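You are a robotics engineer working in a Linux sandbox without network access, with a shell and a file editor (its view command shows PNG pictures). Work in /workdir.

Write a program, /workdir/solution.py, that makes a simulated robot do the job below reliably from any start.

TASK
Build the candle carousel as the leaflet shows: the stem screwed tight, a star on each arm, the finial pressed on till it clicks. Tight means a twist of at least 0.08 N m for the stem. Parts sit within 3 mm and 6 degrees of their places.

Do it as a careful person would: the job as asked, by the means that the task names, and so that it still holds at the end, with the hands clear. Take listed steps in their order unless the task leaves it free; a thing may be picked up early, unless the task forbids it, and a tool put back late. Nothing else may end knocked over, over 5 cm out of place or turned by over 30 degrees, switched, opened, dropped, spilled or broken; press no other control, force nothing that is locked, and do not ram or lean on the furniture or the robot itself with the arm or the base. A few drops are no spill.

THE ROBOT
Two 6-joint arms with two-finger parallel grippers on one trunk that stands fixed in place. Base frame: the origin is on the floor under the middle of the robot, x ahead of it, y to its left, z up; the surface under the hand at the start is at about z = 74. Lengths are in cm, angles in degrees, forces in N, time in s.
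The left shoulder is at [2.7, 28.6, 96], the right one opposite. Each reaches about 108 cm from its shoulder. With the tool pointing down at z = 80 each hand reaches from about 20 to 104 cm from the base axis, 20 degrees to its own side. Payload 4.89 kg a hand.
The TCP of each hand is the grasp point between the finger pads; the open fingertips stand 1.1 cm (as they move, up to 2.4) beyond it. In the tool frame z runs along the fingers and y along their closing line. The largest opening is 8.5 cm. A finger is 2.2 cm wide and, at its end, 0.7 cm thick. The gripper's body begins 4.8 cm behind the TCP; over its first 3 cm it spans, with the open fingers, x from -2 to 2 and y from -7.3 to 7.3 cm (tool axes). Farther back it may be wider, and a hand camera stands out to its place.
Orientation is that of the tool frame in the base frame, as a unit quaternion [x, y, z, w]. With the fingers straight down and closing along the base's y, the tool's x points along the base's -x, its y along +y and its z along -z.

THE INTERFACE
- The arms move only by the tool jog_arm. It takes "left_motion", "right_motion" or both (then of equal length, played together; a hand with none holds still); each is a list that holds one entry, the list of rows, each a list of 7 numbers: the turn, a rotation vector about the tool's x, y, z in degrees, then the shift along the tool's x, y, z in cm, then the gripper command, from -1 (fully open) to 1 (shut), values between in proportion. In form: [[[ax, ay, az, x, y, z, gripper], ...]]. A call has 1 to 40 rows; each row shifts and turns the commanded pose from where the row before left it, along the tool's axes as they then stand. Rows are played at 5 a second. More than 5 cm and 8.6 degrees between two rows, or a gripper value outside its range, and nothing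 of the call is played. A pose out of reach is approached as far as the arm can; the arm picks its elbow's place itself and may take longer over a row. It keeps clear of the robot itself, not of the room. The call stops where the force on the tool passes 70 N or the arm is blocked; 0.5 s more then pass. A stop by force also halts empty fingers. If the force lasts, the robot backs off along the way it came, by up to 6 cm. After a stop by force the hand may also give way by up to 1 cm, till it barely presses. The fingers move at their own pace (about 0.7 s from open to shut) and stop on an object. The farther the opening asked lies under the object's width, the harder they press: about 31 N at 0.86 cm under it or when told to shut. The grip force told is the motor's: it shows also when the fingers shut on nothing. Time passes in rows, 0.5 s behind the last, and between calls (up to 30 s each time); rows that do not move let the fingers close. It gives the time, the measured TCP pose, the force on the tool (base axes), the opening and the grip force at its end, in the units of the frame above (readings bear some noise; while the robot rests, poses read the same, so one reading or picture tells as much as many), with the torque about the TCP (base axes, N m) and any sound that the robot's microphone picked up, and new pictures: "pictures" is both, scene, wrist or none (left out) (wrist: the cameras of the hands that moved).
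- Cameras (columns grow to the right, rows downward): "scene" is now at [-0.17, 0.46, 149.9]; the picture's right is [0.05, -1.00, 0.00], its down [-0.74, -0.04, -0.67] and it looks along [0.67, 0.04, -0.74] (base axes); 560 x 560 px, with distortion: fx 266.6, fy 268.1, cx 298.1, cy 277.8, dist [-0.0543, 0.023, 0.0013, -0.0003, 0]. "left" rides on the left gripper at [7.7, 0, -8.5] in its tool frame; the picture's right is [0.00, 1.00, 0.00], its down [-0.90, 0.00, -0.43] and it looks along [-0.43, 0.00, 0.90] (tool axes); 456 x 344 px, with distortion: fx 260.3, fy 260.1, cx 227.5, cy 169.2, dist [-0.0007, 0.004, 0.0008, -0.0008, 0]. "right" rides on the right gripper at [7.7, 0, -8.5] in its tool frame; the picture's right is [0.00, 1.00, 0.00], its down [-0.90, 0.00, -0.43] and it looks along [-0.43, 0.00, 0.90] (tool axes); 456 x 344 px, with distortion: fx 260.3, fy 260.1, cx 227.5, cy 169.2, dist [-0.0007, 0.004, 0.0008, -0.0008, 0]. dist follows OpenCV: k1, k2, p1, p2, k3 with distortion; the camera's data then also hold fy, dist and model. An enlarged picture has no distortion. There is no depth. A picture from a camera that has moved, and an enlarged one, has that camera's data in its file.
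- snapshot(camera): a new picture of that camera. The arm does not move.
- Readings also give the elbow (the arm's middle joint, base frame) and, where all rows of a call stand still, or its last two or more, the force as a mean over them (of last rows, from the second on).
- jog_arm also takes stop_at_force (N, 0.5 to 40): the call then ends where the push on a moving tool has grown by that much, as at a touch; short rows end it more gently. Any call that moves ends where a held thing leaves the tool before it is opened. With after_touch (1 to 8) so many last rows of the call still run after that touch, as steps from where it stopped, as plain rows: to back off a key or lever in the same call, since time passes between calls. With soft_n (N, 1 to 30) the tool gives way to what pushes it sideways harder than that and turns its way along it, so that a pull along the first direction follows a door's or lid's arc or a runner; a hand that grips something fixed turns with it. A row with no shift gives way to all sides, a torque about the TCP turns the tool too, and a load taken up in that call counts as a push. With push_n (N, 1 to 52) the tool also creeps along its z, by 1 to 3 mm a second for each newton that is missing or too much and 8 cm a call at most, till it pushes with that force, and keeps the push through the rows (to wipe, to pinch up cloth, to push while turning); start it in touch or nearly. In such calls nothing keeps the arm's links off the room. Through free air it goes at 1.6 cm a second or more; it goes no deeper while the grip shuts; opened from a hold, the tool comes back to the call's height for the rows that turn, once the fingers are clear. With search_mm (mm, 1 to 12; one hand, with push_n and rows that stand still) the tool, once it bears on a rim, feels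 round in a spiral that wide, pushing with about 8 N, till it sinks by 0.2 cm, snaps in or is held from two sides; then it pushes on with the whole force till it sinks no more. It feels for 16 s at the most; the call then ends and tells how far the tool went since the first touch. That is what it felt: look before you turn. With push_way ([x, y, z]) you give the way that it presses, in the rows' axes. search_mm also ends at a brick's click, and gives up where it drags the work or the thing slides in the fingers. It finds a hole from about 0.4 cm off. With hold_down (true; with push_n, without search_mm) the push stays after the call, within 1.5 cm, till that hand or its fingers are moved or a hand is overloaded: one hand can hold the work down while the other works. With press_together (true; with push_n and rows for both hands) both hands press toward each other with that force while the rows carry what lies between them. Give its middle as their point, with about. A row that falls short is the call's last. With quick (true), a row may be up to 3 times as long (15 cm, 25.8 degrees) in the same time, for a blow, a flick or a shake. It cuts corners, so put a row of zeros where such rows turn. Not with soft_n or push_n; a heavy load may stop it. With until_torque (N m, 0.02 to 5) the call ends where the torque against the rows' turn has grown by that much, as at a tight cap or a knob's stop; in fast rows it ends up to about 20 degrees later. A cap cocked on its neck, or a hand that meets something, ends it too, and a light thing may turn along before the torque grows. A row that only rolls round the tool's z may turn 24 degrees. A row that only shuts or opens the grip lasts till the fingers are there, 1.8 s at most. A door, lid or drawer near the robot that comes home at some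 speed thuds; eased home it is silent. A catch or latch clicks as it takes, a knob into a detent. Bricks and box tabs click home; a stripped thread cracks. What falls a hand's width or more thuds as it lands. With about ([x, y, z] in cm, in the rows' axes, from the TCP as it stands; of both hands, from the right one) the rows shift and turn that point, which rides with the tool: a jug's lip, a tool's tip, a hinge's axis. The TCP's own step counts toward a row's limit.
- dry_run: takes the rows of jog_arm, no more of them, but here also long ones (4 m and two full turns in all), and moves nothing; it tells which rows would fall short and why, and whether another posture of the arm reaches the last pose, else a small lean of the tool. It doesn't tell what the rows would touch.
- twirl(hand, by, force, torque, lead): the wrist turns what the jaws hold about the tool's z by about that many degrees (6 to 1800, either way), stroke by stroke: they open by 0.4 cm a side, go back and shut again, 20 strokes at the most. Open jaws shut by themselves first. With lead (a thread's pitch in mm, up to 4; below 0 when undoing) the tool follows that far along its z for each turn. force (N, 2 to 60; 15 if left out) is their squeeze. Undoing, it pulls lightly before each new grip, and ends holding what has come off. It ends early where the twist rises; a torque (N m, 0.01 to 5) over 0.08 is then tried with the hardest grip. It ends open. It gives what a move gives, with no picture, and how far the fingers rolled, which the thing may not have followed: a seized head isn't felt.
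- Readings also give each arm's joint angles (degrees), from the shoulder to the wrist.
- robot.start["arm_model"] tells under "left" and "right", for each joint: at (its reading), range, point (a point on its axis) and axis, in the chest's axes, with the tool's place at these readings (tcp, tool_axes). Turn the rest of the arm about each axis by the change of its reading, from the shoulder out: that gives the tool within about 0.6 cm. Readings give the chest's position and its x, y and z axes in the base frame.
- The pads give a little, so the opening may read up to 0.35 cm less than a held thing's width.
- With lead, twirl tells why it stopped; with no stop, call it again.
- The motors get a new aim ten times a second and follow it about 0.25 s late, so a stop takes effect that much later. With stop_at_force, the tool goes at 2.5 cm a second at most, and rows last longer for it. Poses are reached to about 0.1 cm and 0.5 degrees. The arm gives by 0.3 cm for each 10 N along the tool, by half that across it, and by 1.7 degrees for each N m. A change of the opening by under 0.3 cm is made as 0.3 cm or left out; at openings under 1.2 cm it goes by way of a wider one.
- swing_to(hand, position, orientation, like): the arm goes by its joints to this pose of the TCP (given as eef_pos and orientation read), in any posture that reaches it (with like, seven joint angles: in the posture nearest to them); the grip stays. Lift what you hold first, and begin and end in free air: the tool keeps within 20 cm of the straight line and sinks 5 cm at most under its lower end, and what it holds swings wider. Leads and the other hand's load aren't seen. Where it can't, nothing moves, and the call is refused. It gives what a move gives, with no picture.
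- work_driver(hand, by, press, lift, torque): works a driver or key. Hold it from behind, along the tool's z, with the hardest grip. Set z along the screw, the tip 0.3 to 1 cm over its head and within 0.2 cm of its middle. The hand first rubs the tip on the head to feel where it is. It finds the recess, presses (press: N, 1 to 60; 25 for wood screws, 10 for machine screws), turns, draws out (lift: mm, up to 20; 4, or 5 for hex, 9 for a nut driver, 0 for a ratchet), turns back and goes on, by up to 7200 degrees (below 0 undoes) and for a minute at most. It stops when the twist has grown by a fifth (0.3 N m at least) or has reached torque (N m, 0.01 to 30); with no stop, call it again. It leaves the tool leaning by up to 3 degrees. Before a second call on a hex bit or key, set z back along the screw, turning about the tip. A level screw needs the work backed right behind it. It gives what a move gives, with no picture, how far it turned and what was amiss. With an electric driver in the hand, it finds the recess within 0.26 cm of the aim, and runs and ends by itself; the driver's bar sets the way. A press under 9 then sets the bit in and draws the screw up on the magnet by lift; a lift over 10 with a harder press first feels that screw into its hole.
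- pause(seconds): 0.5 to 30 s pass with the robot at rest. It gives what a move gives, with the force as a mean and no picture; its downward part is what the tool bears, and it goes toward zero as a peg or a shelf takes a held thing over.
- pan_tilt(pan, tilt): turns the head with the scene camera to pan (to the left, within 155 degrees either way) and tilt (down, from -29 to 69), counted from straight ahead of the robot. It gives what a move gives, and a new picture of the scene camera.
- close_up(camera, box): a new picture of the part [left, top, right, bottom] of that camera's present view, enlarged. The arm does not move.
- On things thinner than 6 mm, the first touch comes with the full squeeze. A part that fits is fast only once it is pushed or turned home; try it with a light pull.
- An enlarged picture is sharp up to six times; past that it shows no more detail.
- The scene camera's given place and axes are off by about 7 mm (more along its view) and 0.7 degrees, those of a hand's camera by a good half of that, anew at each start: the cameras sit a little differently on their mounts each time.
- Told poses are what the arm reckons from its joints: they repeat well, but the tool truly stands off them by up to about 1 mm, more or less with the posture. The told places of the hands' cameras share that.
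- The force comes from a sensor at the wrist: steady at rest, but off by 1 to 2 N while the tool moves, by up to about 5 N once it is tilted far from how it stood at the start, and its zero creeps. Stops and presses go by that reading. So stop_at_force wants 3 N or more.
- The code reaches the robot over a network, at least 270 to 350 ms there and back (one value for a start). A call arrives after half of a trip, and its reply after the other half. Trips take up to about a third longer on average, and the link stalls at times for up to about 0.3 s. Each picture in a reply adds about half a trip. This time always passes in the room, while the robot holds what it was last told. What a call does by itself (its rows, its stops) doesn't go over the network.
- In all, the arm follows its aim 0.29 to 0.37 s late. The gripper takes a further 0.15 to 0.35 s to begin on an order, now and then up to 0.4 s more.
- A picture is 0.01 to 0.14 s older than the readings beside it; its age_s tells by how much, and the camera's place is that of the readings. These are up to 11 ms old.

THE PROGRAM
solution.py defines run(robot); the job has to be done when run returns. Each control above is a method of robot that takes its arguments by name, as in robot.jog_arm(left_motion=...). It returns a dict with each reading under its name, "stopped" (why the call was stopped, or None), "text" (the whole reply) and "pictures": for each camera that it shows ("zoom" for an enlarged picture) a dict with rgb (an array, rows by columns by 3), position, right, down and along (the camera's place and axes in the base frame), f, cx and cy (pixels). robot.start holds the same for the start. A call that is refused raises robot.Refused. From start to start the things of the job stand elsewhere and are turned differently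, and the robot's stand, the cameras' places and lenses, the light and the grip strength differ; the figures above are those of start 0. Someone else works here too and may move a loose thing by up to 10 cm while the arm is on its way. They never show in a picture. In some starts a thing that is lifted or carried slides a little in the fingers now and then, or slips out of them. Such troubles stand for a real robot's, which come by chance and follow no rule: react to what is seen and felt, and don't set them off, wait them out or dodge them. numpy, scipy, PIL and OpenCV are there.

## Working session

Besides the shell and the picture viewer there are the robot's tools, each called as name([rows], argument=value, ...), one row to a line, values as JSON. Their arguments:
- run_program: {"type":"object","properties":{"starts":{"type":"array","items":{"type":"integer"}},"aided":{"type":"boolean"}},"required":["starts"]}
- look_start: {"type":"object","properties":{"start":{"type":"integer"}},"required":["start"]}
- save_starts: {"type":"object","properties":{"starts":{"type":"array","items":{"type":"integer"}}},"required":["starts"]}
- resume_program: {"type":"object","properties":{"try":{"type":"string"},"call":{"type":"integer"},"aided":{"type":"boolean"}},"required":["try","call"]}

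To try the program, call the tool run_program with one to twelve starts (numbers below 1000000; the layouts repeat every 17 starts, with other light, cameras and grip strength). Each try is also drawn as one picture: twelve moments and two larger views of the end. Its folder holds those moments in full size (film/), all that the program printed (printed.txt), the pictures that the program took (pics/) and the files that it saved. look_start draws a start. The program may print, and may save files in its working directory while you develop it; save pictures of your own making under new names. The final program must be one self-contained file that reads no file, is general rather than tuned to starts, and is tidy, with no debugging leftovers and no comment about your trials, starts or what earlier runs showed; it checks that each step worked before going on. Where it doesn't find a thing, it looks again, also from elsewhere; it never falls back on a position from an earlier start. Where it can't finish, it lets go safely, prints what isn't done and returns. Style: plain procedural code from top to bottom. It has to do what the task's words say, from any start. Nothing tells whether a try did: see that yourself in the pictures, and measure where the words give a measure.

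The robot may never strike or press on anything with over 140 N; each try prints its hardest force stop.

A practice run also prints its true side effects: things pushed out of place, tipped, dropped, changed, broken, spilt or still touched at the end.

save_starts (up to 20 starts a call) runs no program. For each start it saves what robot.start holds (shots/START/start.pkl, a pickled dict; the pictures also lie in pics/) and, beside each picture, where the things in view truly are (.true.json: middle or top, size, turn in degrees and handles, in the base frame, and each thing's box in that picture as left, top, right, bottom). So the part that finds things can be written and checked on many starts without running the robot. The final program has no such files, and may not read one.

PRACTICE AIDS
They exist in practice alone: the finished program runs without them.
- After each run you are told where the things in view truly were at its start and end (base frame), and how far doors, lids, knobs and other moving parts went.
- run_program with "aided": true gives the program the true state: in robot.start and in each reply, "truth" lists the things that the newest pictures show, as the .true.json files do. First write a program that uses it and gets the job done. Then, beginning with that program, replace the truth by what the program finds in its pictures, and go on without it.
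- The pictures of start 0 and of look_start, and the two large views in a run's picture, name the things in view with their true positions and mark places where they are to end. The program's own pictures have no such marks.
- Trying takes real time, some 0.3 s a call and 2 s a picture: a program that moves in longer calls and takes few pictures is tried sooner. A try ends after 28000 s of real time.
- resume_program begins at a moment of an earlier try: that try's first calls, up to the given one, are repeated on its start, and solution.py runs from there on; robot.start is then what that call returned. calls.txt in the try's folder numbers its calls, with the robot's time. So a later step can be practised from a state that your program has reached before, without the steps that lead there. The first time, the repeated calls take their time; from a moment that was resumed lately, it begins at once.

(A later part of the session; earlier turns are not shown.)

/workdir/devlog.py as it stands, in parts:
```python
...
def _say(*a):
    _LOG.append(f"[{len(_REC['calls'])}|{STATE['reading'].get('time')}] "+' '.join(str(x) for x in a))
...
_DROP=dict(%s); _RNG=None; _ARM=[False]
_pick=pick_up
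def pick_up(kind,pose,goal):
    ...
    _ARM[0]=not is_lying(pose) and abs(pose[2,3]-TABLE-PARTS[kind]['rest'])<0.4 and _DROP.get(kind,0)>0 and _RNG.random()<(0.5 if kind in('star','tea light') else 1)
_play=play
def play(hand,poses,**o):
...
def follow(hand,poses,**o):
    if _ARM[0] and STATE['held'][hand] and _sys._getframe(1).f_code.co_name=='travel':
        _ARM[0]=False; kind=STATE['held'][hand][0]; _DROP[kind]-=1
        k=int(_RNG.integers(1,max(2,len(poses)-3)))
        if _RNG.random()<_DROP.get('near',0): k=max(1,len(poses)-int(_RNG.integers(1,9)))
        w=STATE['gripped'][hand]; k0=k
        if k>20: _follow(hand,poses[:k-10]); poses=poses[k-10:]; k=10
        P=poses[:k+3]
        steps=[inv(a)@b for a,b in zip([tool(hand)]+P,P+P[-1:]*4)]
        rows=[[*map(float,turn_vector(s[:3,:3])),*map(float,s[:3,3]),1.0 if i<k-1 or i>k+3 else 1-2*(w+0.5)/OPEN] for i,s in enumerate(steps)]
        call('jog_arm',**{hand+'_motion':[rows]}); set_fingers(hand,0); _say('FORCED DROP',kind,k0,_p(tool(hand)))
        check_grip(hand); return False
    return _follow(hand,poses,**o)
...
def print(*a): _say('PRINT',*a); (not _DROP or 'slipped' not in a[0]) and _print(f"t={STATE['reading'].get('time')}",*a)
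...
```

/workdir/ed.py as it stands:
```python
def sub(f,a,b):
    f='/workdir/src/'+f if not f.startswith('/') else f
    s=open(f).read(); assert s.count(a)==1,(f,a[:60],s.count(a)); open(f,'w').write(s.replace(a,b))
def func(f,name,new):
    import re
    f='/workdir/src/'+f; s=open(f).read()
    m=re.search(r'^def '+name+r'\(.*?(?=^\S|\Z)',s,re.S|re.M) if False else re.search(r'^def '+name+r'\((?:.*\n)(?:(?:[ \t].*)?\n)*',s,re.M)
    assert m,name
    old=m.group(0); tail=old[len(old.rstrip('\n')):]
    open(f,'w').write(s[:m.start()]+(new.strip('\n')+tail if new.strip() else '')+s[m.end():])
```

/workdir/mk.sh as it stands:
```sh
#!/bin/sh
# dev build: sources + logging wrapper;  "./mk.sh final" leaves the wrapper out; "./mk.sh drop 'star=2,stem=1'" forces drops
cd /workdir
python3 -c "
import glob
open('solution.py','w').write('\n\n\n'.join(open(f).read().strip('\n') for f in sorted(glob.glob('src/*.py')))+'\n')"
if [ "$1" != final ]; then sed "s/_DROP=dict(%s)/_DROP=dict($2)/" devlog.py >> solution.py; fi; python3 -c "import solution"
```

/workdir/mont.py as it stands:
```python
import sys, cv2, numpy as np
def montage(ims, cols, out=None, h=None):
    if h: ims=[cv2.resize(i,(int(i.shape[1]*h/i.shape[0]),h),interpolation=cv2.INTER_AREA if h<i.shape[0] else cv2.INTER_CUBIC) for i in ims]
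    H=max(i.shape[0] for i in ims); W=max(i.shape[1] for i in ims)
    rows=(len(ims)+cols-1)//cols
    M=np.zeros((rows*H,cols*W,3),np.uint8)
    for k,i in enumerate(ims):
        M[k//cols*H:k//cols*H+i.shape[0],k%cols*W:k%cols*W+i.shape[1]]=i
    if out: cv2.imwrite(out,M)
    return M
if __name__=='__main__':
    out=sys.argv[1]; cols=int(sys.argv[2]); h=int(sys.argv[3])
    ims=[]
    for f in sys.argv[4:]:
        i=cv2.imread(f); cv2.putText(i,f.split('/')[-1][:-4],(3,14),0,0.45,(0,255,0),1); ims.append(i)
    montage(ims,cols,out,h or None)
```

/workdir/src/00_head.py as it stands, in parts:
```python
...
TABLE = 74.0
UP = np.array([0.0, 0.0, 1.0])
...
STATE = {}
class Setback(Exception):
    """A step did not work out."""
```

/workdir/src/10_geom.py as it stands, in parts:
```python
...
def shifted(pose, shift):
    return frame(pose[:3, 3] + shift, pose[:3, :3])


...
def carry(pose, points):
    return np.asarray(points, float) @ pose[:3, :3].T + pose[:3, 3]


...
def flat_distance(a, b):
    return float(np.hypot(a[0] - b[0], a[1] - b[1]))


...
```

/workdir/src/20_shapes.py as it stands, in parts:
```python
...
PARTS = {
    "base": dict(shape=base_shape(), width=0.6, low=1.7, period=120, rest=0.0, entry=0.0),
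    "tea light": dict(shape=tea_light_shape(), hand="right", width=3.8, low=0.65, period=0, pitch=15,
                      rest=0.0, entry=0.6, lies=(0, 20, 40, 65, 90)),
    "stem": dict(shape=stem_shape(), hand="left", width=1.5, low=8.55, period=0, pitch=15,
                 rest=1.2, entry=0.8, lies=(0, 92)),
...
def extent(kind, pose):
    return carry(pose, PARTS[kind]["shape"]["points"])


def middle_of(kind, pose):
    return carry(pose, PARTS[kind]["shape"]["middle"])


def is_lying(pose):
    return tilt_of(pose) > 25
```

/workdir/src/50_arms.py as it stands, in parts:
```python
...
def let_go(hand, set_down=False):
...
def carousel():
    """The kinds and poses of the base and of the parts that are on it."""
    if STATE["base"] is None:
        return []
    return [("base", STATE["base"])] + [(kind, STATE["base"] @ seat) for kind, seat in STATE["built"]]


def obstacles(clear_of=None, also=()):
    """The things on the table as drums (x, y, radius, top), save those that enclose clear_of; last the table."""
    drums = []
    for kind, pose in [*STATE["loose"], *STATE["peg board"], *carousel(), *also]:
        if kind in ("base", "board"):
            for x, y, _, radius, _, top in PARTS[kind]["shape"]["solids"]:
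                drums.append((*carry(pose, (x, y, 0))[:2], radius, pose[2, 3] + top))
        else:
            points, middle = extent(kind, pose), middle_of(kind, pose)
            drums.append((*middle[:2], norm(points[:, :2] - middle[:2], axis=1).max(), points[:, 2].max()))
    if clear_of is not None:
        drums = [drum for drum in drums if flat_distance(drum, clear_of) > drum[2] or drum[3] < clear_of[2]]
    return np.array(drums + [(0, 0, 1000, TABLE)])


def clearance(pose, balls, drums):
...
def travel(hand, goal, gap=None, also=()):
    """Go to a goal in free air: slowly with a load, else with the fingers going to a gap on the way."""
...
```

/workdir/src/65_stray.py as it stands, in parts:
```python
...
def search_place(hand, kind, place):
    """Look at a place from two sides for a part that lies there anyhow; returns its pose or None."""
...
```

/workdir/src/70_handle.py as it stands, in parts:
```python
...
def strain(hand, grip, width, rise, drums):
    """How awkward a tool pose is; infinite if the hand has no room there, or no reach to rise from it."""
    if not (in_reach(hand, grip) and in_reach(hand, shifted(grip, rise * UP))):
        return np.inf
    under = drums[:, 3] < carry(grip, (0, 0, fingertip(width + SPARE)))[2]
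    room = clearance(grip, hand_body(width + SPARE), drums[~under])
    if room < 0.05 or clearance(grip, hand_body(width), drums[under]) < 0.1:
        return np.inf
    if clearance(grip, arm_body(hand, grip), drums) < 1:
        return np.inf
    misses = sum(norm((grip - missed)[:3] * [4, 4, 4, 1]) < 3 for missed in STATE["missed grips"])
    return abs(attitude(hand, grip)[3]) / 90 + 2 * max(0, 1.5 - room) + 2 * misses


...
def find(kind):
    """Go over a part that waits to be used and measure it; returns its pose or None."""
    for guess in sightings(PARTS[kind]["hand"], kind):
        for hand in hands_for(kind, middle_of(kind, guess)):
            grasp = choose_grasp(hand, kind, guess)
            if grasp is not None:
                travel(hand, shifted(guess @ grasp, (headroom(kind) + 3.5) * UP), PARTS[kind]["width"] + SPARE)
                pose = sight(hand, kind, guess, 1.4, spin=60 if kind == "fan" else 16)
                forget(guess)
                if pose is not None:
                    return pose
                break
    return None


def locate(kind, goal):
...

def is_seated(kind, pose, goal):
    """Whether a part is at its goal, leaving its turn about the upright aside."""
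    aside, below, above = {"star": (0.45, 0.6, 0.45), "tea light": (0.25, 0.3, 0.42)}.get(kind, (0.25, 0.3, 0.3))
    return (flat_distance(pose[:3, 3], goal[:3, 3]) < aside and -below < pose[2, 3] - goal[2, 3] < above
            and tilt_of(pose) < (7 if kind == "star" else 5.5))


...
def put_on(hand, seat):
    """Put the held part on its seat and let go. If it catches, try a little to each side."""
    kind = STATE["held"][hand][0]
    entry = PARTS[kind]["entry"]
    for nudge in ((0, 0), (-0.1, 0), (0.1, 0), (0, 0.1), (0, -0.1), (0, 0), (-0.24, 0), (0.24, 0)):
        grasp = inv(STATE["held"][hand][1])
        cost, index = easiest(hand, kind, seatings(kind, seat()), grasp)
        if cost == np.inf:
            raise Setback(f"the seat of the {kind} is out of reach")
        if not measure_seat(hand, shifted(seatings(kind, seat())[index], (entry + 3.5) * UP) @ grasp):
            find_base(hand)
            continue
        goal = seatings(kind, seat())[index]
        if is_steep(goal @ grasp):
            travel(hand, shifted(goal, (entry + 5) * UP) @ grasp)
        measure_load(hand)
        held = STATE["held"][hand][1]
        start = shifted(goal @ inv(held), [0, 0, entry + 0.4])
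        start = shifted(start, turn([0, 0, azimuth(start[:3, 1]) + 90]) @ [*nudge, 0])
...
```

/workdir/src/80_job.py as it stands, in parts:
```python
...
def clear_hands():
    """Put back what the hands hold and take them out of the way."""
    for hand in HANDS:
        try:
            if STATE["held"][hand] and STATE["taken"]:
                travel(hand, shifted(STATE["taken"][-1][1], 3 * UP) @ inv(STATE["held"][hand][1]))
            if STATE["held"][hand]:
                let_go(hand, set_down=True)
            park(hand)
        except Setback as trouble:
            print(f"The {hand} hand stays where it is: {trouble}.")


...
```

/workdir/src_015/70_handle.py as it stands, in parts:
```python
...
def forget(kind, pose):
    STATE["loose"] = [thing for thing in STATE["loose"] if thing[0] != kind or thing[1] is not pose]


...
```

```bash
cd /workdir; cat ld.py t_chg.py show.py lg.sh; ls runs | tail -30; grep -n "changed_places\|FORCED\|PRINT\|search_place" runs/020_start12/log.txt | tail -30 | cut -c1-200
```

```text
"""dev: load the sources into this namespace"""
import glob,pickle,sys,time
from mont import montage
exec('\n'.join(open(f).read() for f in sorted(glob.glob('/workdir/src/*.py'))))
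np.set_printoptions(precision=2,suppress=True,linewidth=170)
class Fake:
    class Refused(Exception): pass
    def __init__(s,rec,k=0): s.start=rec['start']; s.calls=rec['calls']; s.k=k
    def __getattr__(s,name):
        def f(**a):
            c=s.calls[s.k]; s.k+=1
            assert c[0]==name,(s.k,c[0],name)
            return c[2]
        return f
def draw(view,items,scale=1,gain=1.3,flip=True,spacing=4):
    im=cv2.convertScaleAbs(view['rgb'][:,:,::-1],alpha=gain)
    im=cv2.resize(im,None,fx=scale,fy=scale,interpolation=cv2.INTER_CUBIC)
    for k,(m,T) in enumerate(items):
        _,px,n=outline(m,T,view,spacing)
        for p in px:
            q=((p+0.5)*scale-0.5).round().astype(int)
            im[q[1]:q[1]+(2 if scale>1 else 1),q[0]:q[0]+(2 if scale>1 else 1)]=[(0,255,0),(255,0,255),(255,255,0)][k%3]
    return im[::-1,::-1].copy() if flip else im
NAMES={'carousel base':'base','red tea light':'tea light','three-armed crown':'crown','star charm':'star','fan wheel':'fan','stem':'stem','finial':'finial'}
def true_pose(t):
    k=NAMES.get(t['name']); c=np.array(t['centre'],float); y=t['yaw']; z=t['foot_top_z'][0]
    if k=='crown': return k,upright([*(c+1.6*heading(y+90))[:2],z],y+270)
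    if k=='star': return k,upright([*(c-0.2*heading(y))[:2],t['foot_top_z'][1]-1.4],y)
    return k,upright([c[0],c[1],z],y+90)
from ld import *
run,k0,k1=sys.argv[1],int(sys.argv[2]),int(sys.argv[3])
rec=pickle.load(open(f'runs/{run}/rec.pkl','rb'))
def vw(k):
    out=[]
    for j,h in enumerate(HANDS):
        STATE['reading']=[r for c,a,r in rec['calls'][:k] if 'left_eef_pos' in r][-1]
        out.append(make_view(rec['calls'][k-1+j][2]['pictures'][h],tool(h)@NOMINAL_MOUNT))
    return out
A,B=vw(k0),vw(k1)
STATE.update({'views before':A,'taken':[],'base':None,'built':[]})
print(changed_places(B))
ims=[]
for a,b in zip(A,B):
    near=np.ones((5,5),np.uint8)
    old, new = (np.log(cv2.GaussianBlur(view["rgb"], (0, 0), 1.0) + 8) for view in (a,b))
    old, new = (colour - 0.6 * colour.mean(axis=2, keepdims=True) for colour in (old, new))
    change = norm(np.maximum(0, np.maximum(new - cv2.dilate(old, near), cv2.erode(old, near) - new)), axis=2)
    ims+=[draw(a,[]),draw(b,[]),cv2.applyColorMap(cv2.convertScaleAbs(change,alpha=255/0.3),cv2.COLORMAP_JET)[::-1,::-1].copy()]
montage(ims,3,'v/chg.png',344)
"""dev: python3 show.py RUN call call ... -> v/show.png : the pictures of these fits with the fitted outline"""
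from ld import *
def views(run):
    rec=pickle.load(open(f'/workdir/runs/{run}/rec.pkl','rb')); out={}
    for f in rec['fits']:
        c=rec['calls'][f['call']-1]; pics=c[2]['pictures']; p=pics.get('zoom') or list(pics.values())[0]
        out[f['call']]=(p,f)
    return rec,out
def getview(p,f):
    v=make_view(p,f['camera']); v['boxes']=f['boxes']; v['screens']=f['screens']; return v
if __name__=='__main__':
    rec,V=views(sys.argv[1]); ims=[]
    for a in sys.argv[2:]:
        raw=a.endswith('r'); k=int(a.rstrip('r'))
        if k in V:
            p,f=V[k]; v=getview(p,f)
            im=draw(v,[] if raw else [(PARTS[f['kind']]['shape'],f['pose'])],spacing=5)
            cv2.putText(im,f"{k} {f['kind']} {f['score']:.2f}",(4,16),0,0.55,(0,255,255),1)
        else:
            pics=rec['calls'][k-1][2]['pictures']; p=pics.get('zoom') or list(pics.values())[0]
            im=cv2.convertScaleAbs(p['rgb'][::-1,::-1,::-1],alpha=1.3); cv2.putText(im,f"{k}",(4,16),0,0.55,(0,255,255),1)
        ims.append(im)
    montage(ims,min(3,len(ims)),'/workdir/v/show.png',344)
#!/bin/sh
# lg.sh RUN from to : log lines between two call numbers
awk -v a=$2 -v b=$3 -F'[[|]' '$2+0>=a && $2+0<=b' /workdir/runs/$1/log.txt | sed 's/ d (.*s$//; s/stopped in row \([0-9]*\).*/stop \1/; s/|[0-9.]*\] */] /' | cut -c1-${4:-130}
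018_start10
018_start12
018_start2
018_start3
018_start4
018_start5
018_start7
018_start8
019_start19
019_start20
019_start21
019_start22
019_start23
019_start24
019_start26
019_start28
019_start30
019_start31
019_start32
019_start33
020_start0
020_start1
020_start10
020_start12
020_start2
020_start3
020_start4
020_start5
020_start7
020_start8
148:[185|490.8] changed_places (63.6 -11.6) (79.6 8.8)
152:[191|522.4]    search_place star 0.65 (61.62 -12.44 74.99) yaw 6.0 tilt 91.9 d (0.11 0.11 -0.25) (0.4 1.0 0.9) 1.5s
153:[193|527.9]    search_place star 0.60 (61.60 -12.50 75.09) yaw 40.9 tilt 91.4 d (-0.02 -0.06 0.10) (-0.6 -0.4 -1.1) 1.4s
154:[193|527.9]    search_place star 0.65 (61.62 -12.44 74.99) yaw 6.2 tilt 91.9 d (0.02 0.06 -0.10) (0.6 0.4 1.1) 0.9s
155:[193|527.9]    search_place star 0.60 (61.60 -12.50 75.09) yaw 40.9 tilt 91.4 d (-0.02 -0.06 0.10) (-0.6 -0.4 -1.1) 0.6s
156:[193|527.9] search_place (61.63 -12.45 74.99) yaw 16.2 tilt 92.0 right
208:[258|706.0] changed_places (80.0 9.2) (84.0 -2.4)
215:[267|735.6] changed_places (80.8 8.8) (84.4 -2.8) (102.4 59.6) (70.4 12.8) (88.4 -0.4)
222:[276|756.1] changed_places (80.4 8.8) (84.0 -2.4) (88.4 -1.2) (70.4 12.8) (72.8 18.8)
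245:[302|813.5] FORCED DROP fan 1 (82.85 31.85 81.50) yaw 176.1 tilt 165.1
247:[304|817.2] PRINT Setback: the fan slipped out of the fingers.
248:[308|821.3] changed_places 
276:[344|907.6] FORCED DROP finial 41 (71.10 -2.06 96.00) yaw -159.8 tilt 164.7
278:[346|911.3] PRINT Setback: the finial slipped out of the fingers.
279:[351|916.8] changed_places 
283:[355|924.5] search_place None right
296:[376|982.5] PRINT Setback: the finial was not found.
297:[380|990.3] changed_places 
301:[384|997.9] search_place None right
313:[401|1038.2] PRINT Setback: the finial was not found.
314:[405|1044.0] changed_places (61.2 -14.8)
318:[411|1063.6]    search_place finial 0.53 (60.60 -14.64 74.62) yaw 119.6 tilt 89.1 d (-0.59 -0.16 0.89) (0.8 -3.2 -0.0) 0.5s
319:[413|1068.4]    search_place finial 0.54 (60.61 -14.59 74.55) yaw 118.0 tilt 89.0 d (0.02 0.05 -0.07) (1.6 0.3 -0.0) 0.9s
320:[413|1068.4]    search_place finial 0.54 (60.59 -14.64 74.62) yaw 120.7 tilt 88.8 d (-0.02 -0.05 0.08) (-1.4 -0.5 0.0) 0.8s
321:[413|1068.4]    search_place finial 0.54 (60.61 -14.59 74.55) yaw 118.1 tilt 89.0 d (0.02 0.05 -0.08) (1.4 0.5 -0.0) 0.7s
322:[413|1068.4] search_place (60.55 -14.65 74.64) yaw 126.7 tilt 87.4 right
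361:[478|1261.0] PRINT Setback: the seat of the finial is out of reach.
362:[478|1261.0] PRINT Setback: the seat of the finial is out of reach.
363:[478|1261.0] PRINT Setback: the seat of the finial is out of reach.
364:[478|1261.0] PRINT Not done: the finial
```

```bash
cd /workdir && ./lg.sh 020_start12 270 415 150 | head -50; python3 - <<'E'
import pickle
rec=pickle.load(open('/workdir/runs/020_start12/rec.pkl','rb'))
for k,(c,a,r) in enumerate(rec['calls']):
    if 325<k<410 and c=='snapshot': print(k+1,a, r.get('time'))
E
```

```text
[270] sight crown 0.51 (71.49 -1.92 85.57) yaw 77.1 tilt 0.4
[271] sight star 0.66 (65.39 -3.78 86.03) yaw -160.5 tilt 0.2
[271] is_seated star True d (0.01 0.02 0.14) tilt 0.2 dyaw 2.4
[271] refit star
[276] changed_places (80.4 8.8) (84.0 -2.4) (88.4 -1.2) (70.4 12.8) (72.8 18.8)
[278] sight star 0.63 (76.15 -6.25 86.02) yaw -43.0 tilt 0.1
[278] is_seated star True d (-0.03 0.04 0.14) tilt 0.1 dyaw -0.1
[279] sight crown 0.53 (71.47 -1.88 85.54) yaw 77.0 tilt 0.4
[280] sight star 0.62 (76.15 -6.24 86.00) yaw -42.8 tilt 0.1
[280] is_seated star True d (0.00 0.00 0.13) tilt 0.1 dyaw 0.3
[280] refit star
[282] sight base 0.54 (71.52 -1.92 73.96) yaw 19.9 tilt 0.1
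[284] sight crown 0.56 (71.54 -1.89 85.56) yaw 77.1 tilt 0.2
[284] crown_turn -2.9
[286] sight base 0.55 (71.49 -1.96 73.97) yaw 19.7 tilt 0.0
[288] sight crown 0.57 (71.52 -1.91 85.58) yaw 77.0 tilt 0.3
[288] crown_turn -2.8
[293] survey sta(94.0 -35.3) sta(92.8 -28.4) sta(91.6 -21.5) bas(71.6 -1.6) fan(84.0 35.6) fin(88.8 -42.8)
[293] choose_grasp fan att (6 -15 -1 -5) lean 15
[295] sight fan 0.76 (84.46 35.72 75.12) yaw -0.9 tilt 0.1
[295] is_seated fan False d (12.98 37.67 -12.25) tilt 0.1 dyaw -77.9
[295] choose_grasp fan att (6 -15 -2 -6) lean 15
[295] choose_hand left
[298] sight fan 0.73 (84.48 35.72 75.10) yaw -1.0 tilt 0.2
[298] home_in miss (0.029 0.022 -0.007)
[299] set_fingers 0.0 -> 1.61 F(1.2 0.3 0.5)
[302] set_fingers 0.0 -> 0.0 F(1.2 0.2 0.3)
[302] FORCED DROP fan 1 (82.85 31.85 81.50) yaw 176.1 tilt 165.1
[303] set_fingers 2.6 -> 2.59 F(1.4 0.4 0.4)
[304] PRINT Setback: the fan slipped out of the fingers.
[308] changed_places 
[310] sight fan 0.75 (84.46 35.75 75.10) yaw -1.2 tilt 0.3
[310] is_seated fan False d (12.98 37.70 -12.27) tilt 0.3 dyaw -78.2
[310] choose_grasp fan att (6 -15 -2 -7) lean 15
[310] choose_hand left
[313] sight fan 0.72 (84.48 35.73 75.13) yaw -1.3 tilt 0.2
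[313] home_in miss (-0.002 -0.019 0.096)
[314] set_fingers 0.0 -> 1.61 F(0.9 0.1 0.6)
[318] sight base 0.58 (71.53 -1.90 73.97) yaw 19.7 tilt 0.0
[320] measure_load fan 0.70 (71.53 -1.97 93.99) yaw -27.9 tilt 0.0
[325] home_in miss (-0.013 0.051 0.049)
[326] jog_arm l (71.30 -1.79 91.02) F (1.0 0.6 0.7) gap 1.61 stop 24
[327] measure_load fan 0.70 (71.57 -1.95 87.32) yaw -28.0 tilt 0.0
[327] is_seated fan True d (0.05 -0.07 -0.05) tilt 0.0 dyaw 0.1
[328] set_fingers 2.6 -> 2.59 F(1.1 0.5 0.2)
[330] sight fan 0.74 (71.58 -1.95 87.34) yaw 62.1 tilt 0.1
[330] is_seated fan True d (0.05 -0.07 -0.03) tilt 0.1 dyaw -14.8
[334] survey sta(94.0 -35.3) sta(92.8 -28.4) sta(91.6 -21.5) bas(71.6 -1.6) fin(88.8 -42.8)
[334] choose_grasp finial att (-9 -15 -1 -5) lean 15
[336] sight finial 0.57 (88.84 -42.74 74.02) yaw 0.0 tilt 0.1
333 {'camera': 'left'} None
334 {'camera': 'right'} None
350 {'camera': 'left'} None
351 {'camera': 'right'} None
357 {'camera': 'left'} None
358 {'camera': 'right'} None
360 {'camera': 'left'} None
361 {'camera': 'right'} None
367 {'camera': 'left'} None
368 {'camera': 'right'} None
372 {'camera': 'left'} None
373 {'camera': 'right'} None
379 {'camera': 'left'} None
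380 {'camera': 'right'} None
386 {'camera': 'left'} None
387 {'camera': 'right'} None
389 {'camera': 'left'} None
390 {'camera': 'right'} None
392 {'camera': 'left'} None
393 {'camera': 'right'} None
397 {'camera': 'left'} None
398 {'camera': 'right'} None
404 {'camera': 'left'} None
405 {'camera': 'right'} None
```

```bash
cd /workdir && python3 t_chg.py 020_start12 333 350; ./lg.sh 020_start12 346 415 170 | head -50
```

```text
[array([ 89.2, -42.4,  74.8])]
[346] PRINT Setback: the finial slipped out of the fingers.
[351] changed_places 
[353] sight finial 0.30 (70.75 -2.18 90.01) yaw 19.7 tilt 2.5
[355] recognise finial 0.36 (68.32 -1.04 77.25) yaw 170.7 tilt 82.8
[355] recognise finial 0.28 (66.95 -3.44 76.96) yaw -0.3 tilt 10.1
[355] search_place None right
[358] survey sta(94.0 -35.3) sta(92.8 -28.4) sta(91.6 -21.5) bas(71.6 -1.6) fin(86.4 14.8)
[358] choose_grasp finial none
[358] choose_grasp finial none
[361] survey sta(94.0 -35.3) sta(92.8 -28.4) sta(91.6 -21.5) bas(71.6 -1.6) fin(86.8 25.6)
[361] choose_grasp finial att (-7 2 15 97) lean 15
[364] sight finial 0.12 (87.06 25.17 74.00) yaw 0.0 tilt 0.0
[368] survey sta(94.0 -34.9) sta(92.8 -28.0) sta(91.6 -21.1) bas(71.6 -1.6) fin(59.6 -15.2)
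[368] choose_grasp finial att (14 -15 0 1) lean 15
[370] sight finial 0.26 (59.24 -15.27 73.80) yaw 0.0 tilt 0.1
[373] survey sta(94.0 -34.9) sta(92.8 -28.0) sta(91.6 -21.1) bas(71.6 -2.0) fin(81.6 37.2)
[373] choose_grasp finial att (2 7 13 119) lean 15
[376] sight finial 0.12 (83.56 36.68 73.99) yaw -0.0 tilt 0.0
[376] PRINT Setback: the finial was not found.
[380] changed_places 
[382] sight finial 0.28 (72.39 -1.80 90.00) yaw 19.8 tilt 6.7
[384] recognise finial 0.42 (68.38 -4.14 78.49) yaw -118.9 tilt 103.5
[384] recognise finial 0.27 (68.36 -1.12 77.24) yaw 97.0 tilt 84.7
[384] search_place None right
[387] survey sta(94.0 -35.3) sta(92.8 -28.4) sta(91.6 -21.5) bas(71.6 -1.6) fin(86.4 15.2)
[387] choose_grasp finial none
[387] choose_grasp finial none
[390] survey sta(94.0 -34.9) sta(92.8 -28.0) sta(91.6 -21.1) bas(71.6 -1.6) fin(86.8 25.2)
[390] choose_grasp finial none
[393] survey sta(94.0 -35.3) sta(92.8 -28.4) sta(91.6 -21.5) bas(72.4 -2.0) fin(60.0 -15.2)
[393] choose_grasp finial att (13 -15 0 1) lean 15
[395] sight finial 0.30 (59.23 -15.29 73.86) yaw -0.0 tilt 0.1
[398] survey sta(94.0 -34.9) sta(92.8 -28.0) sta(91.6 -21.1) bas(71.6 -2.0) fin(86.8 37.2)
[398] choose_grasp finial att (2 -8 13 57) lean 15
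[401] sight finial 0.14 (85.55 35.96 74.00) yaw -0.0 tilt 0.0
[401] PRINT Setback: the finial was not found.
[405] changed_places (61.2 -14.8)
[407] sight finial 0.31 (70.35 -2.41 90.16) yaw 19.7 tilt 2.1
[409] recognise finial 0.48 (60.92 -14.58 74.12) yaw -31.0 tilt 91.1
[409] recognise finial 0.37 (61.18 -14.48 73.74) yaw 102.6 tilt 92.4
[411] search_place finial 0.53 (60.60 -14.64 74.62) yaw 119.6 tilt 89.1
[413] search_place finial 0.54 (60.61 -14.59 74.55) yaw 118.0 tilt 89.0
[413] search_place finial 0.54 (60.59 -14.64 74.62) yaw 120.7 tilt 88.8
[413] search_place finial 0.54 (60.61 -14.59 74.55) yaw 118.1 tilt 89.0
[413] search_place (60.55 -14.65 74.64) yaw 126.7 tilt 87.4 right
[413] is_seated finial False d (-10.98 -12.78 -15.33) tilt 87.4 dyaw 107.1
[413] choose_grasp finial att (11 -32 7 11) lean -55
[413] choose_hand right
```

View /workdir/v/chg.png

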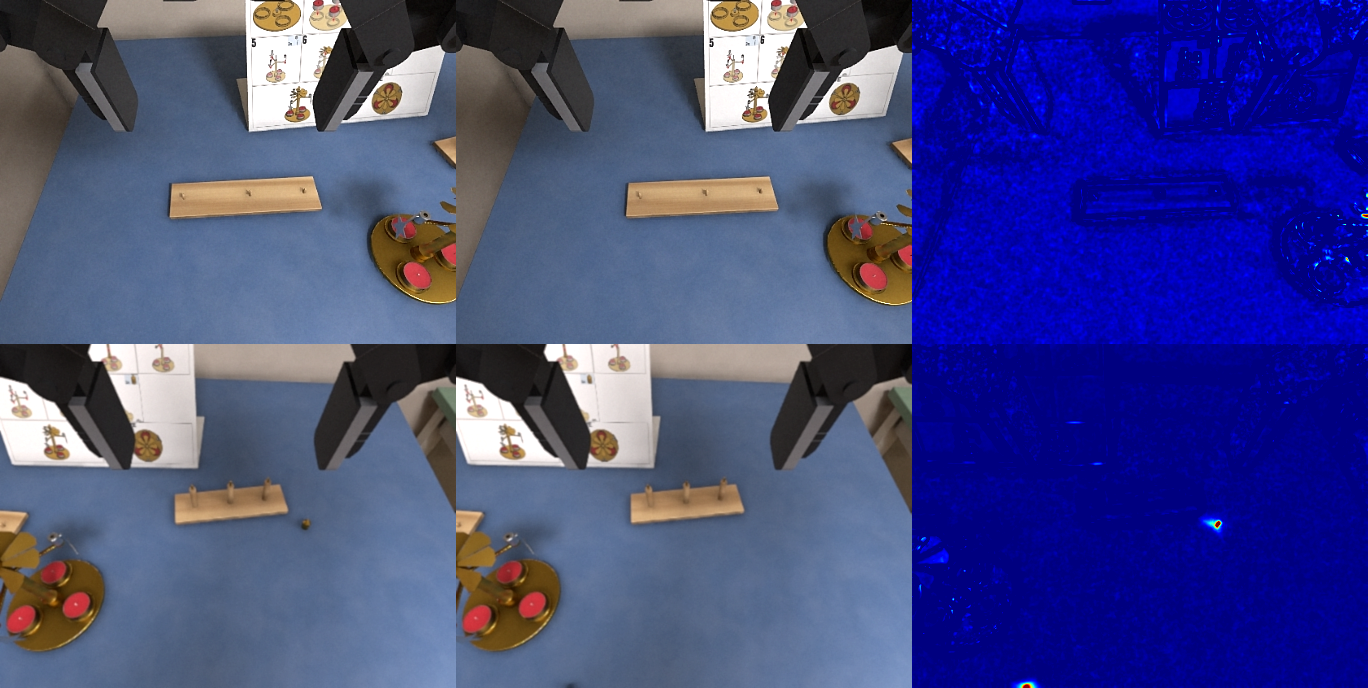

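```bash
cd /workdir && cp -r src src_020 && python3 - <<'E'
from ed import *
func('50_arms.py','obstacles','''
def obstacles(clear_of=None, also=()):
    """The things on the table as drums (x, y, radius, top), save those that enclose clear_of; last the table."""
    drums = []
    for kind, pose in [*STATE["loose"], *STATE["peg board"], *carousel(), *also]:
        points, middle = extent(kind, pose), middle_of(kind, pose)
        own = [(*middle[:2], norm(points[:, :2] - middle[:2], axis=1).max(), points[:, 2].max())]
        if kind in ("base", "board"):
            own = [(*carry(pose, (x, y, 0))[:2], radius, pose[2, 3] + top)
                   for x, y, _, radius, _, top in PARTS[kind]["shape"]["solids"]]
        if clear_of is not None and points[:, 2].min() < clear_of[2] + 3:
            own = [drum for drum in own if flat_distance(drum, clear_of) > drum[2] or drum[3] < clear_of[2]]
        drums += own
    return np.array(drums + [(0, 0, 1000, TABLE)])
''')
sub('70_handle.py','''    aside, below, above = {"star": (0.45, 0.6, 0.45), "tea light": (0.25, 0.3, 0.42)}.get(kind, (0.25, 0.3, 0.3))
''','''    aside, below, above = (0.45, 0.6, 0.45) if kind == "star" else (0.25, 0.3, 0.3)
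    above = 0.42 if kind in ("tea light", "finial") else above
''')
sub('70_handle.py','''/ 90 + 2 * max(0, 1.5 - room) + 2 * misses''','''/ 90 + 2 * max(0, 1.5 - room) + 8 * max(0, 0.5 - room) + 2 * misses''')
sub('70_handle.py','''        if cost == np.inf:
            raise Setback(f"the seat of the {kind} is out of reach")
''','''        if cost == np.inf:
            put_back(hand)
            raise Setback(f"the seat of the {kind} is out of reach with this grip")
''')
sub('70_handle.py','''def is_seated(''','''def put_back(hand):
    """Set the held part down where it was taken."""
    grip = STATE["taken"][-1][1] @ inv(STATE["held"][hand][1])
    travel(hand, shifted(grip, 3 * UP))
    let_go(hand, set_down=True)
    STATE["missed grips"].append(grip)


def is_seated(''')
sub('70_handle.py','''                forget(guess)
                if pose is not None:
                    return pose
                break
''','''                forget(guess)
                if pose is None and STATE["falls"] and kind != "star":
                    pose = search_place(hand, kind, middle_of(kind, guess))
                if pose is not None:
                    return pose
                break
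''')
sub('80_job.py','''            if STATE["held"][hand] and STATE["taken"]:
                travel(hand, shifted(STATE["taken"][-1][1], 3 * UP) @ inv(STATE["held"][hand][1]))
''','''            if STATE["held"][hand] and STATE["taken"]:
                put_back(hand)
''')
E
./lg.sh 020_start12 414 480 170 | grep -v "sight base\|home_in" | head -60
```

```text
[416] sight finial 0.51 (60.44 -14.70 74.68) yaw 126.7 tilt 87.5
[418] set_fingers 0.0 -> 1.44 F(-3.0 -0.2 5.2)
[425] measure_load finial 0.53 (71.53 -2.01 95.40) yaw 124.0 tilt 0.9
[425] measure_load finial 0.51 (71.57 -2.05 95.62) yaw 124.0 tilt 0.5
[432] jog_arm r (72.80 -3.24 92.84) F (-0.7 -2.0 3.1) gap 1.44 stop 10
[433] measure_load finial 0.54 (71.51 -1.95 90.22) yaw 124.5 tilt 0.2
[433] measure_load finial 0.53 (71.52 -1.96 90.32) yaw 124.5 tilt 0.2
[433] is_seated finial False d (-0.01 -0.01 0.36) tilt 0.2 dyaw 0.1
[441] measure_load finial 0.53 (71.41 -2.01 95.46) yaw 124.4 tilt 0.4
[441] measure_load finial 0.50 (71.45 -2.05 95.69) yaw 124.4 tilt 0.2
[448] jog_arm r (72.90 -3.23 92.83) F (-0.6 -1.4 3.5) gap 1.44 stop 11
[449] measure_load finial 0.55 (71.56 -1.95 90.20) yaw 124.9 tilt 0.7
[449] measure_load finial 0.53 (71.58 -1.97 90.33) yaw 124.9 tilt 0.8
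[449] is_seated finial False d (0.07 0.00 0.35) tilt 0.8 dyaw 0.4
[457] measure_load finial 0.51 (71.43 -1.95 95.64) yaw 124.6 tilt 0.4
[457] measure_load finial 0.50 (71.44 -1.97 95.74) yaw 124.6 tilt 0.4
[460] jog_arm r (72.80 -3.20 92.83) F (-0.5 -2.1 3.3) gap 1.44 stop 10
[461] measure_load finial 0.54 (71.49 -1.91 90.17) yaw 124.6 tilt 0.4
[461] measure_load finial 0.53 (71.51 -1.94 90.31) yaw 124.6 tilt 0.2
[461] is_seated finial False d (-0.05 0.03 0.34) tilt 0.2 dyaw 0.1
[469] measure_load finial 0.53 (71.42 -1.86 95.44) yaw 124.9 tilt 1.1
[469] measure_load finial 0.50 (71.39 -1.83 95.26) yaw 124.9 tilt 0.8
[476] jog_arm r (72.87 -3.29 93.38) F (-0.2 -0.9 2.3) gap 1.44 stop 8
[477] measure_load finial 0.60 (71.83 -2.31 91.65) yaw 124.5 tilt 13.5
[477] measure_load finial 0.50 (71.52 -1.94 90.46) yaw 124.8 tilt 0.4
[477] is_seated finial False d (0.28 -0.40 1.67) tilt 13.5 dyaw -0.0
[478] PRINT Setback: the seat of the finial is out of reach.
[478] PRINT Setback: the seat of the finial is out of reach.
[478] PRINT Setback: the seat of the finial is out of reach.
[478] PRINT Not done: the finial
```

```bash
cd /workdir && python3 - <<'E'
s=open('devlog.py').read()
a=s.index('_pick=pick_up'); b=s.index('_play=play')
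s=s[:a]+'''_hold=take_hold
def take_hold(hand,kind,pose,grasp,width=None):
    _hold(hand,kind,pose,grasp,width)
    ok=_sys._getframe(1).f_code.co_name=='pick_up' and not is_lying(pose) and abs(pose[2,3]-TABLE-PARTS[kind]['rest'])<0.4 and _DROP.get(kind,0)>0 and _RNG.random()<(0.5 if kind in('star','tea light') else 1)
    _ARM[0]=ok and ('move' if _RNG.random()<_DROP.get('lift',0) else 'travel')
'''+s[b:]
s=s.replace("""_sys._getframe(1).f_code.co_name=='travel':
        _ARM[0]=False;""","""_sys._getframe(1).f_code.co_name==_ARM[0]:
        how=_ARM[0]; _ARM[0]=False;""")
s=s.replace("""        if _RNG.random()<_DROP.get('near',0)""","""        if how=='move': k=int(_RNG.integers(1,len(poses)+1)); poses=poses+poses[-1:]*3
        else: k=int(_RNG.integers(1,max(2,int(len(poses)*0.65))))
        if _RNG.random()<_DROP.get('near',0)""")
s=s.replace("_say('FORCED DROP',kind,k0,","_say('FORCED DROP',kind,how,k0,")
open('devlog.py','w').write(s)
E
sed -n '/^_hold/,/^_print/p' devlog.py; ./mk.sh drop "lift=0.45,star=1,stem=1,finial=1,crown=1,fan=1,**{'tea light':1}"; cat t_drops.py
```

```text
_hold=take_hold
def take_hold(hand,kind,pose,grasp,width=None):
    _hold(hand,kind,pose,grasp,width)
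    ok=_sys._getframe(1).f_code.co_name=='pick_up' and not is_lying(pose) and abs(pose[2,3]-TABLE-PARTS[kind]['rest'])<0.4 and _DROP.get(kind,0)>0 and _RNG.random()<(0.5 if kind in('star','tea light') else 1)
    _ARM[0]=ok and ('move' if _RNG.random()<_DROP.get('lift',0) else 'travel')
_play=play
def play(hand,poses,**o):
    if _sys._getframe(1).f_code.co_name=='make_way': _say('MAKE WAY',hand)
    return _play(hand,poses,**o)
_follow=follow
def follow(hand,poses,**o):
    if _ARM[0] and STATE['held'][hand] and _sys._getframe(1).f_code.co_name==_ARM[0]:
        how=_ARM[0]; _ARM[0]=False; kind=STATE['held'][hand][0]; _DROP[kind]-=1
        k=int(_RNG.integers(1,max(2,len(poses)-3)))
        if how=='move': k=int(_RNG.integers(1,len(poses)+1)); poses=poses+poses[-1:]*3
        else: k=int(_RNG.integers(1,max(2,int(len(poses)*0.65))))
        if _RNG.random()<_DROP.get('near',0): k=max(1,len(poses)-int(_RNG.integers(1,9)))
        w=STATE['gripped'][hand]; k0=k
        if k>20: _follow(hand,poses[:k-10]); poses=poses[k-10:]; k=10
        P=poses[:k+3]
        steps=[inv(a)@b for a,b in zip([tool(hand)]+P,P+P[-1:]*4)]
        rows=[[*map(float,turn_vector(s[:3,:3])),*map(float,s[:3,3]),1.0 if i<k-1 or i>k+3 else 1-2*(w+0.5)/OPEN] for i,s in enumerate(steps)]
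        call('jog_arm',**{hand+'_motion':[rows]}); set_fingers(hand,0); _say('FORCED DROP',kind,how,k0,_p(tool(hand)))
        check_grip(hand); return False
    return _follow(hand,poses,**o)
_print=print
"""dev: one line per drop: where it ended and how long the recovery took"""
import sys,re,glob
for d in sorted(glob.glob(f'/workdir/runs/{sys.argv[1]}_start*')):
    L=open(d+'/log.txt').read().split('\n'); out=[]
    idx=[i for i,l in enumerate(L) if 'FORCED DROP' in l or 'left the tool' in l]
    for i in idx:
        m=re.match(r'\[(\d+)\|([\d.]+)\] FORCED DROP (tea light|\w+) \d+ \(\S+ \S+ (\S+)\)',L[i])
        k=m.group(3)[:3] if m else 'NAT'; s=''
        for l in L[i+1:]:
            if 'FORCED DROP' in l: s+='>'; break
            if '] lay_out' in l: s+='L'
            if 'PRINT Setback' in l and 'slipped' not in l: s+='!'
            if 'GAVE UP' in l or 'Not done' in l: s+='X'; break
            q=re.search(r'\] search_place \(.*tilt (\d+)',l)
            if q: s+='t'+q.group(1)
            if re.search(r'is_seated .* True',l): break
        out.append(f"{k}@{L[i][1:].split('|')[0]}{'^' if m and float(m.group(4))>(91 if k=='ste' else 86.5) else ''}:{s}")
    print(d.split('_')[-1],' '.join(out))
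```

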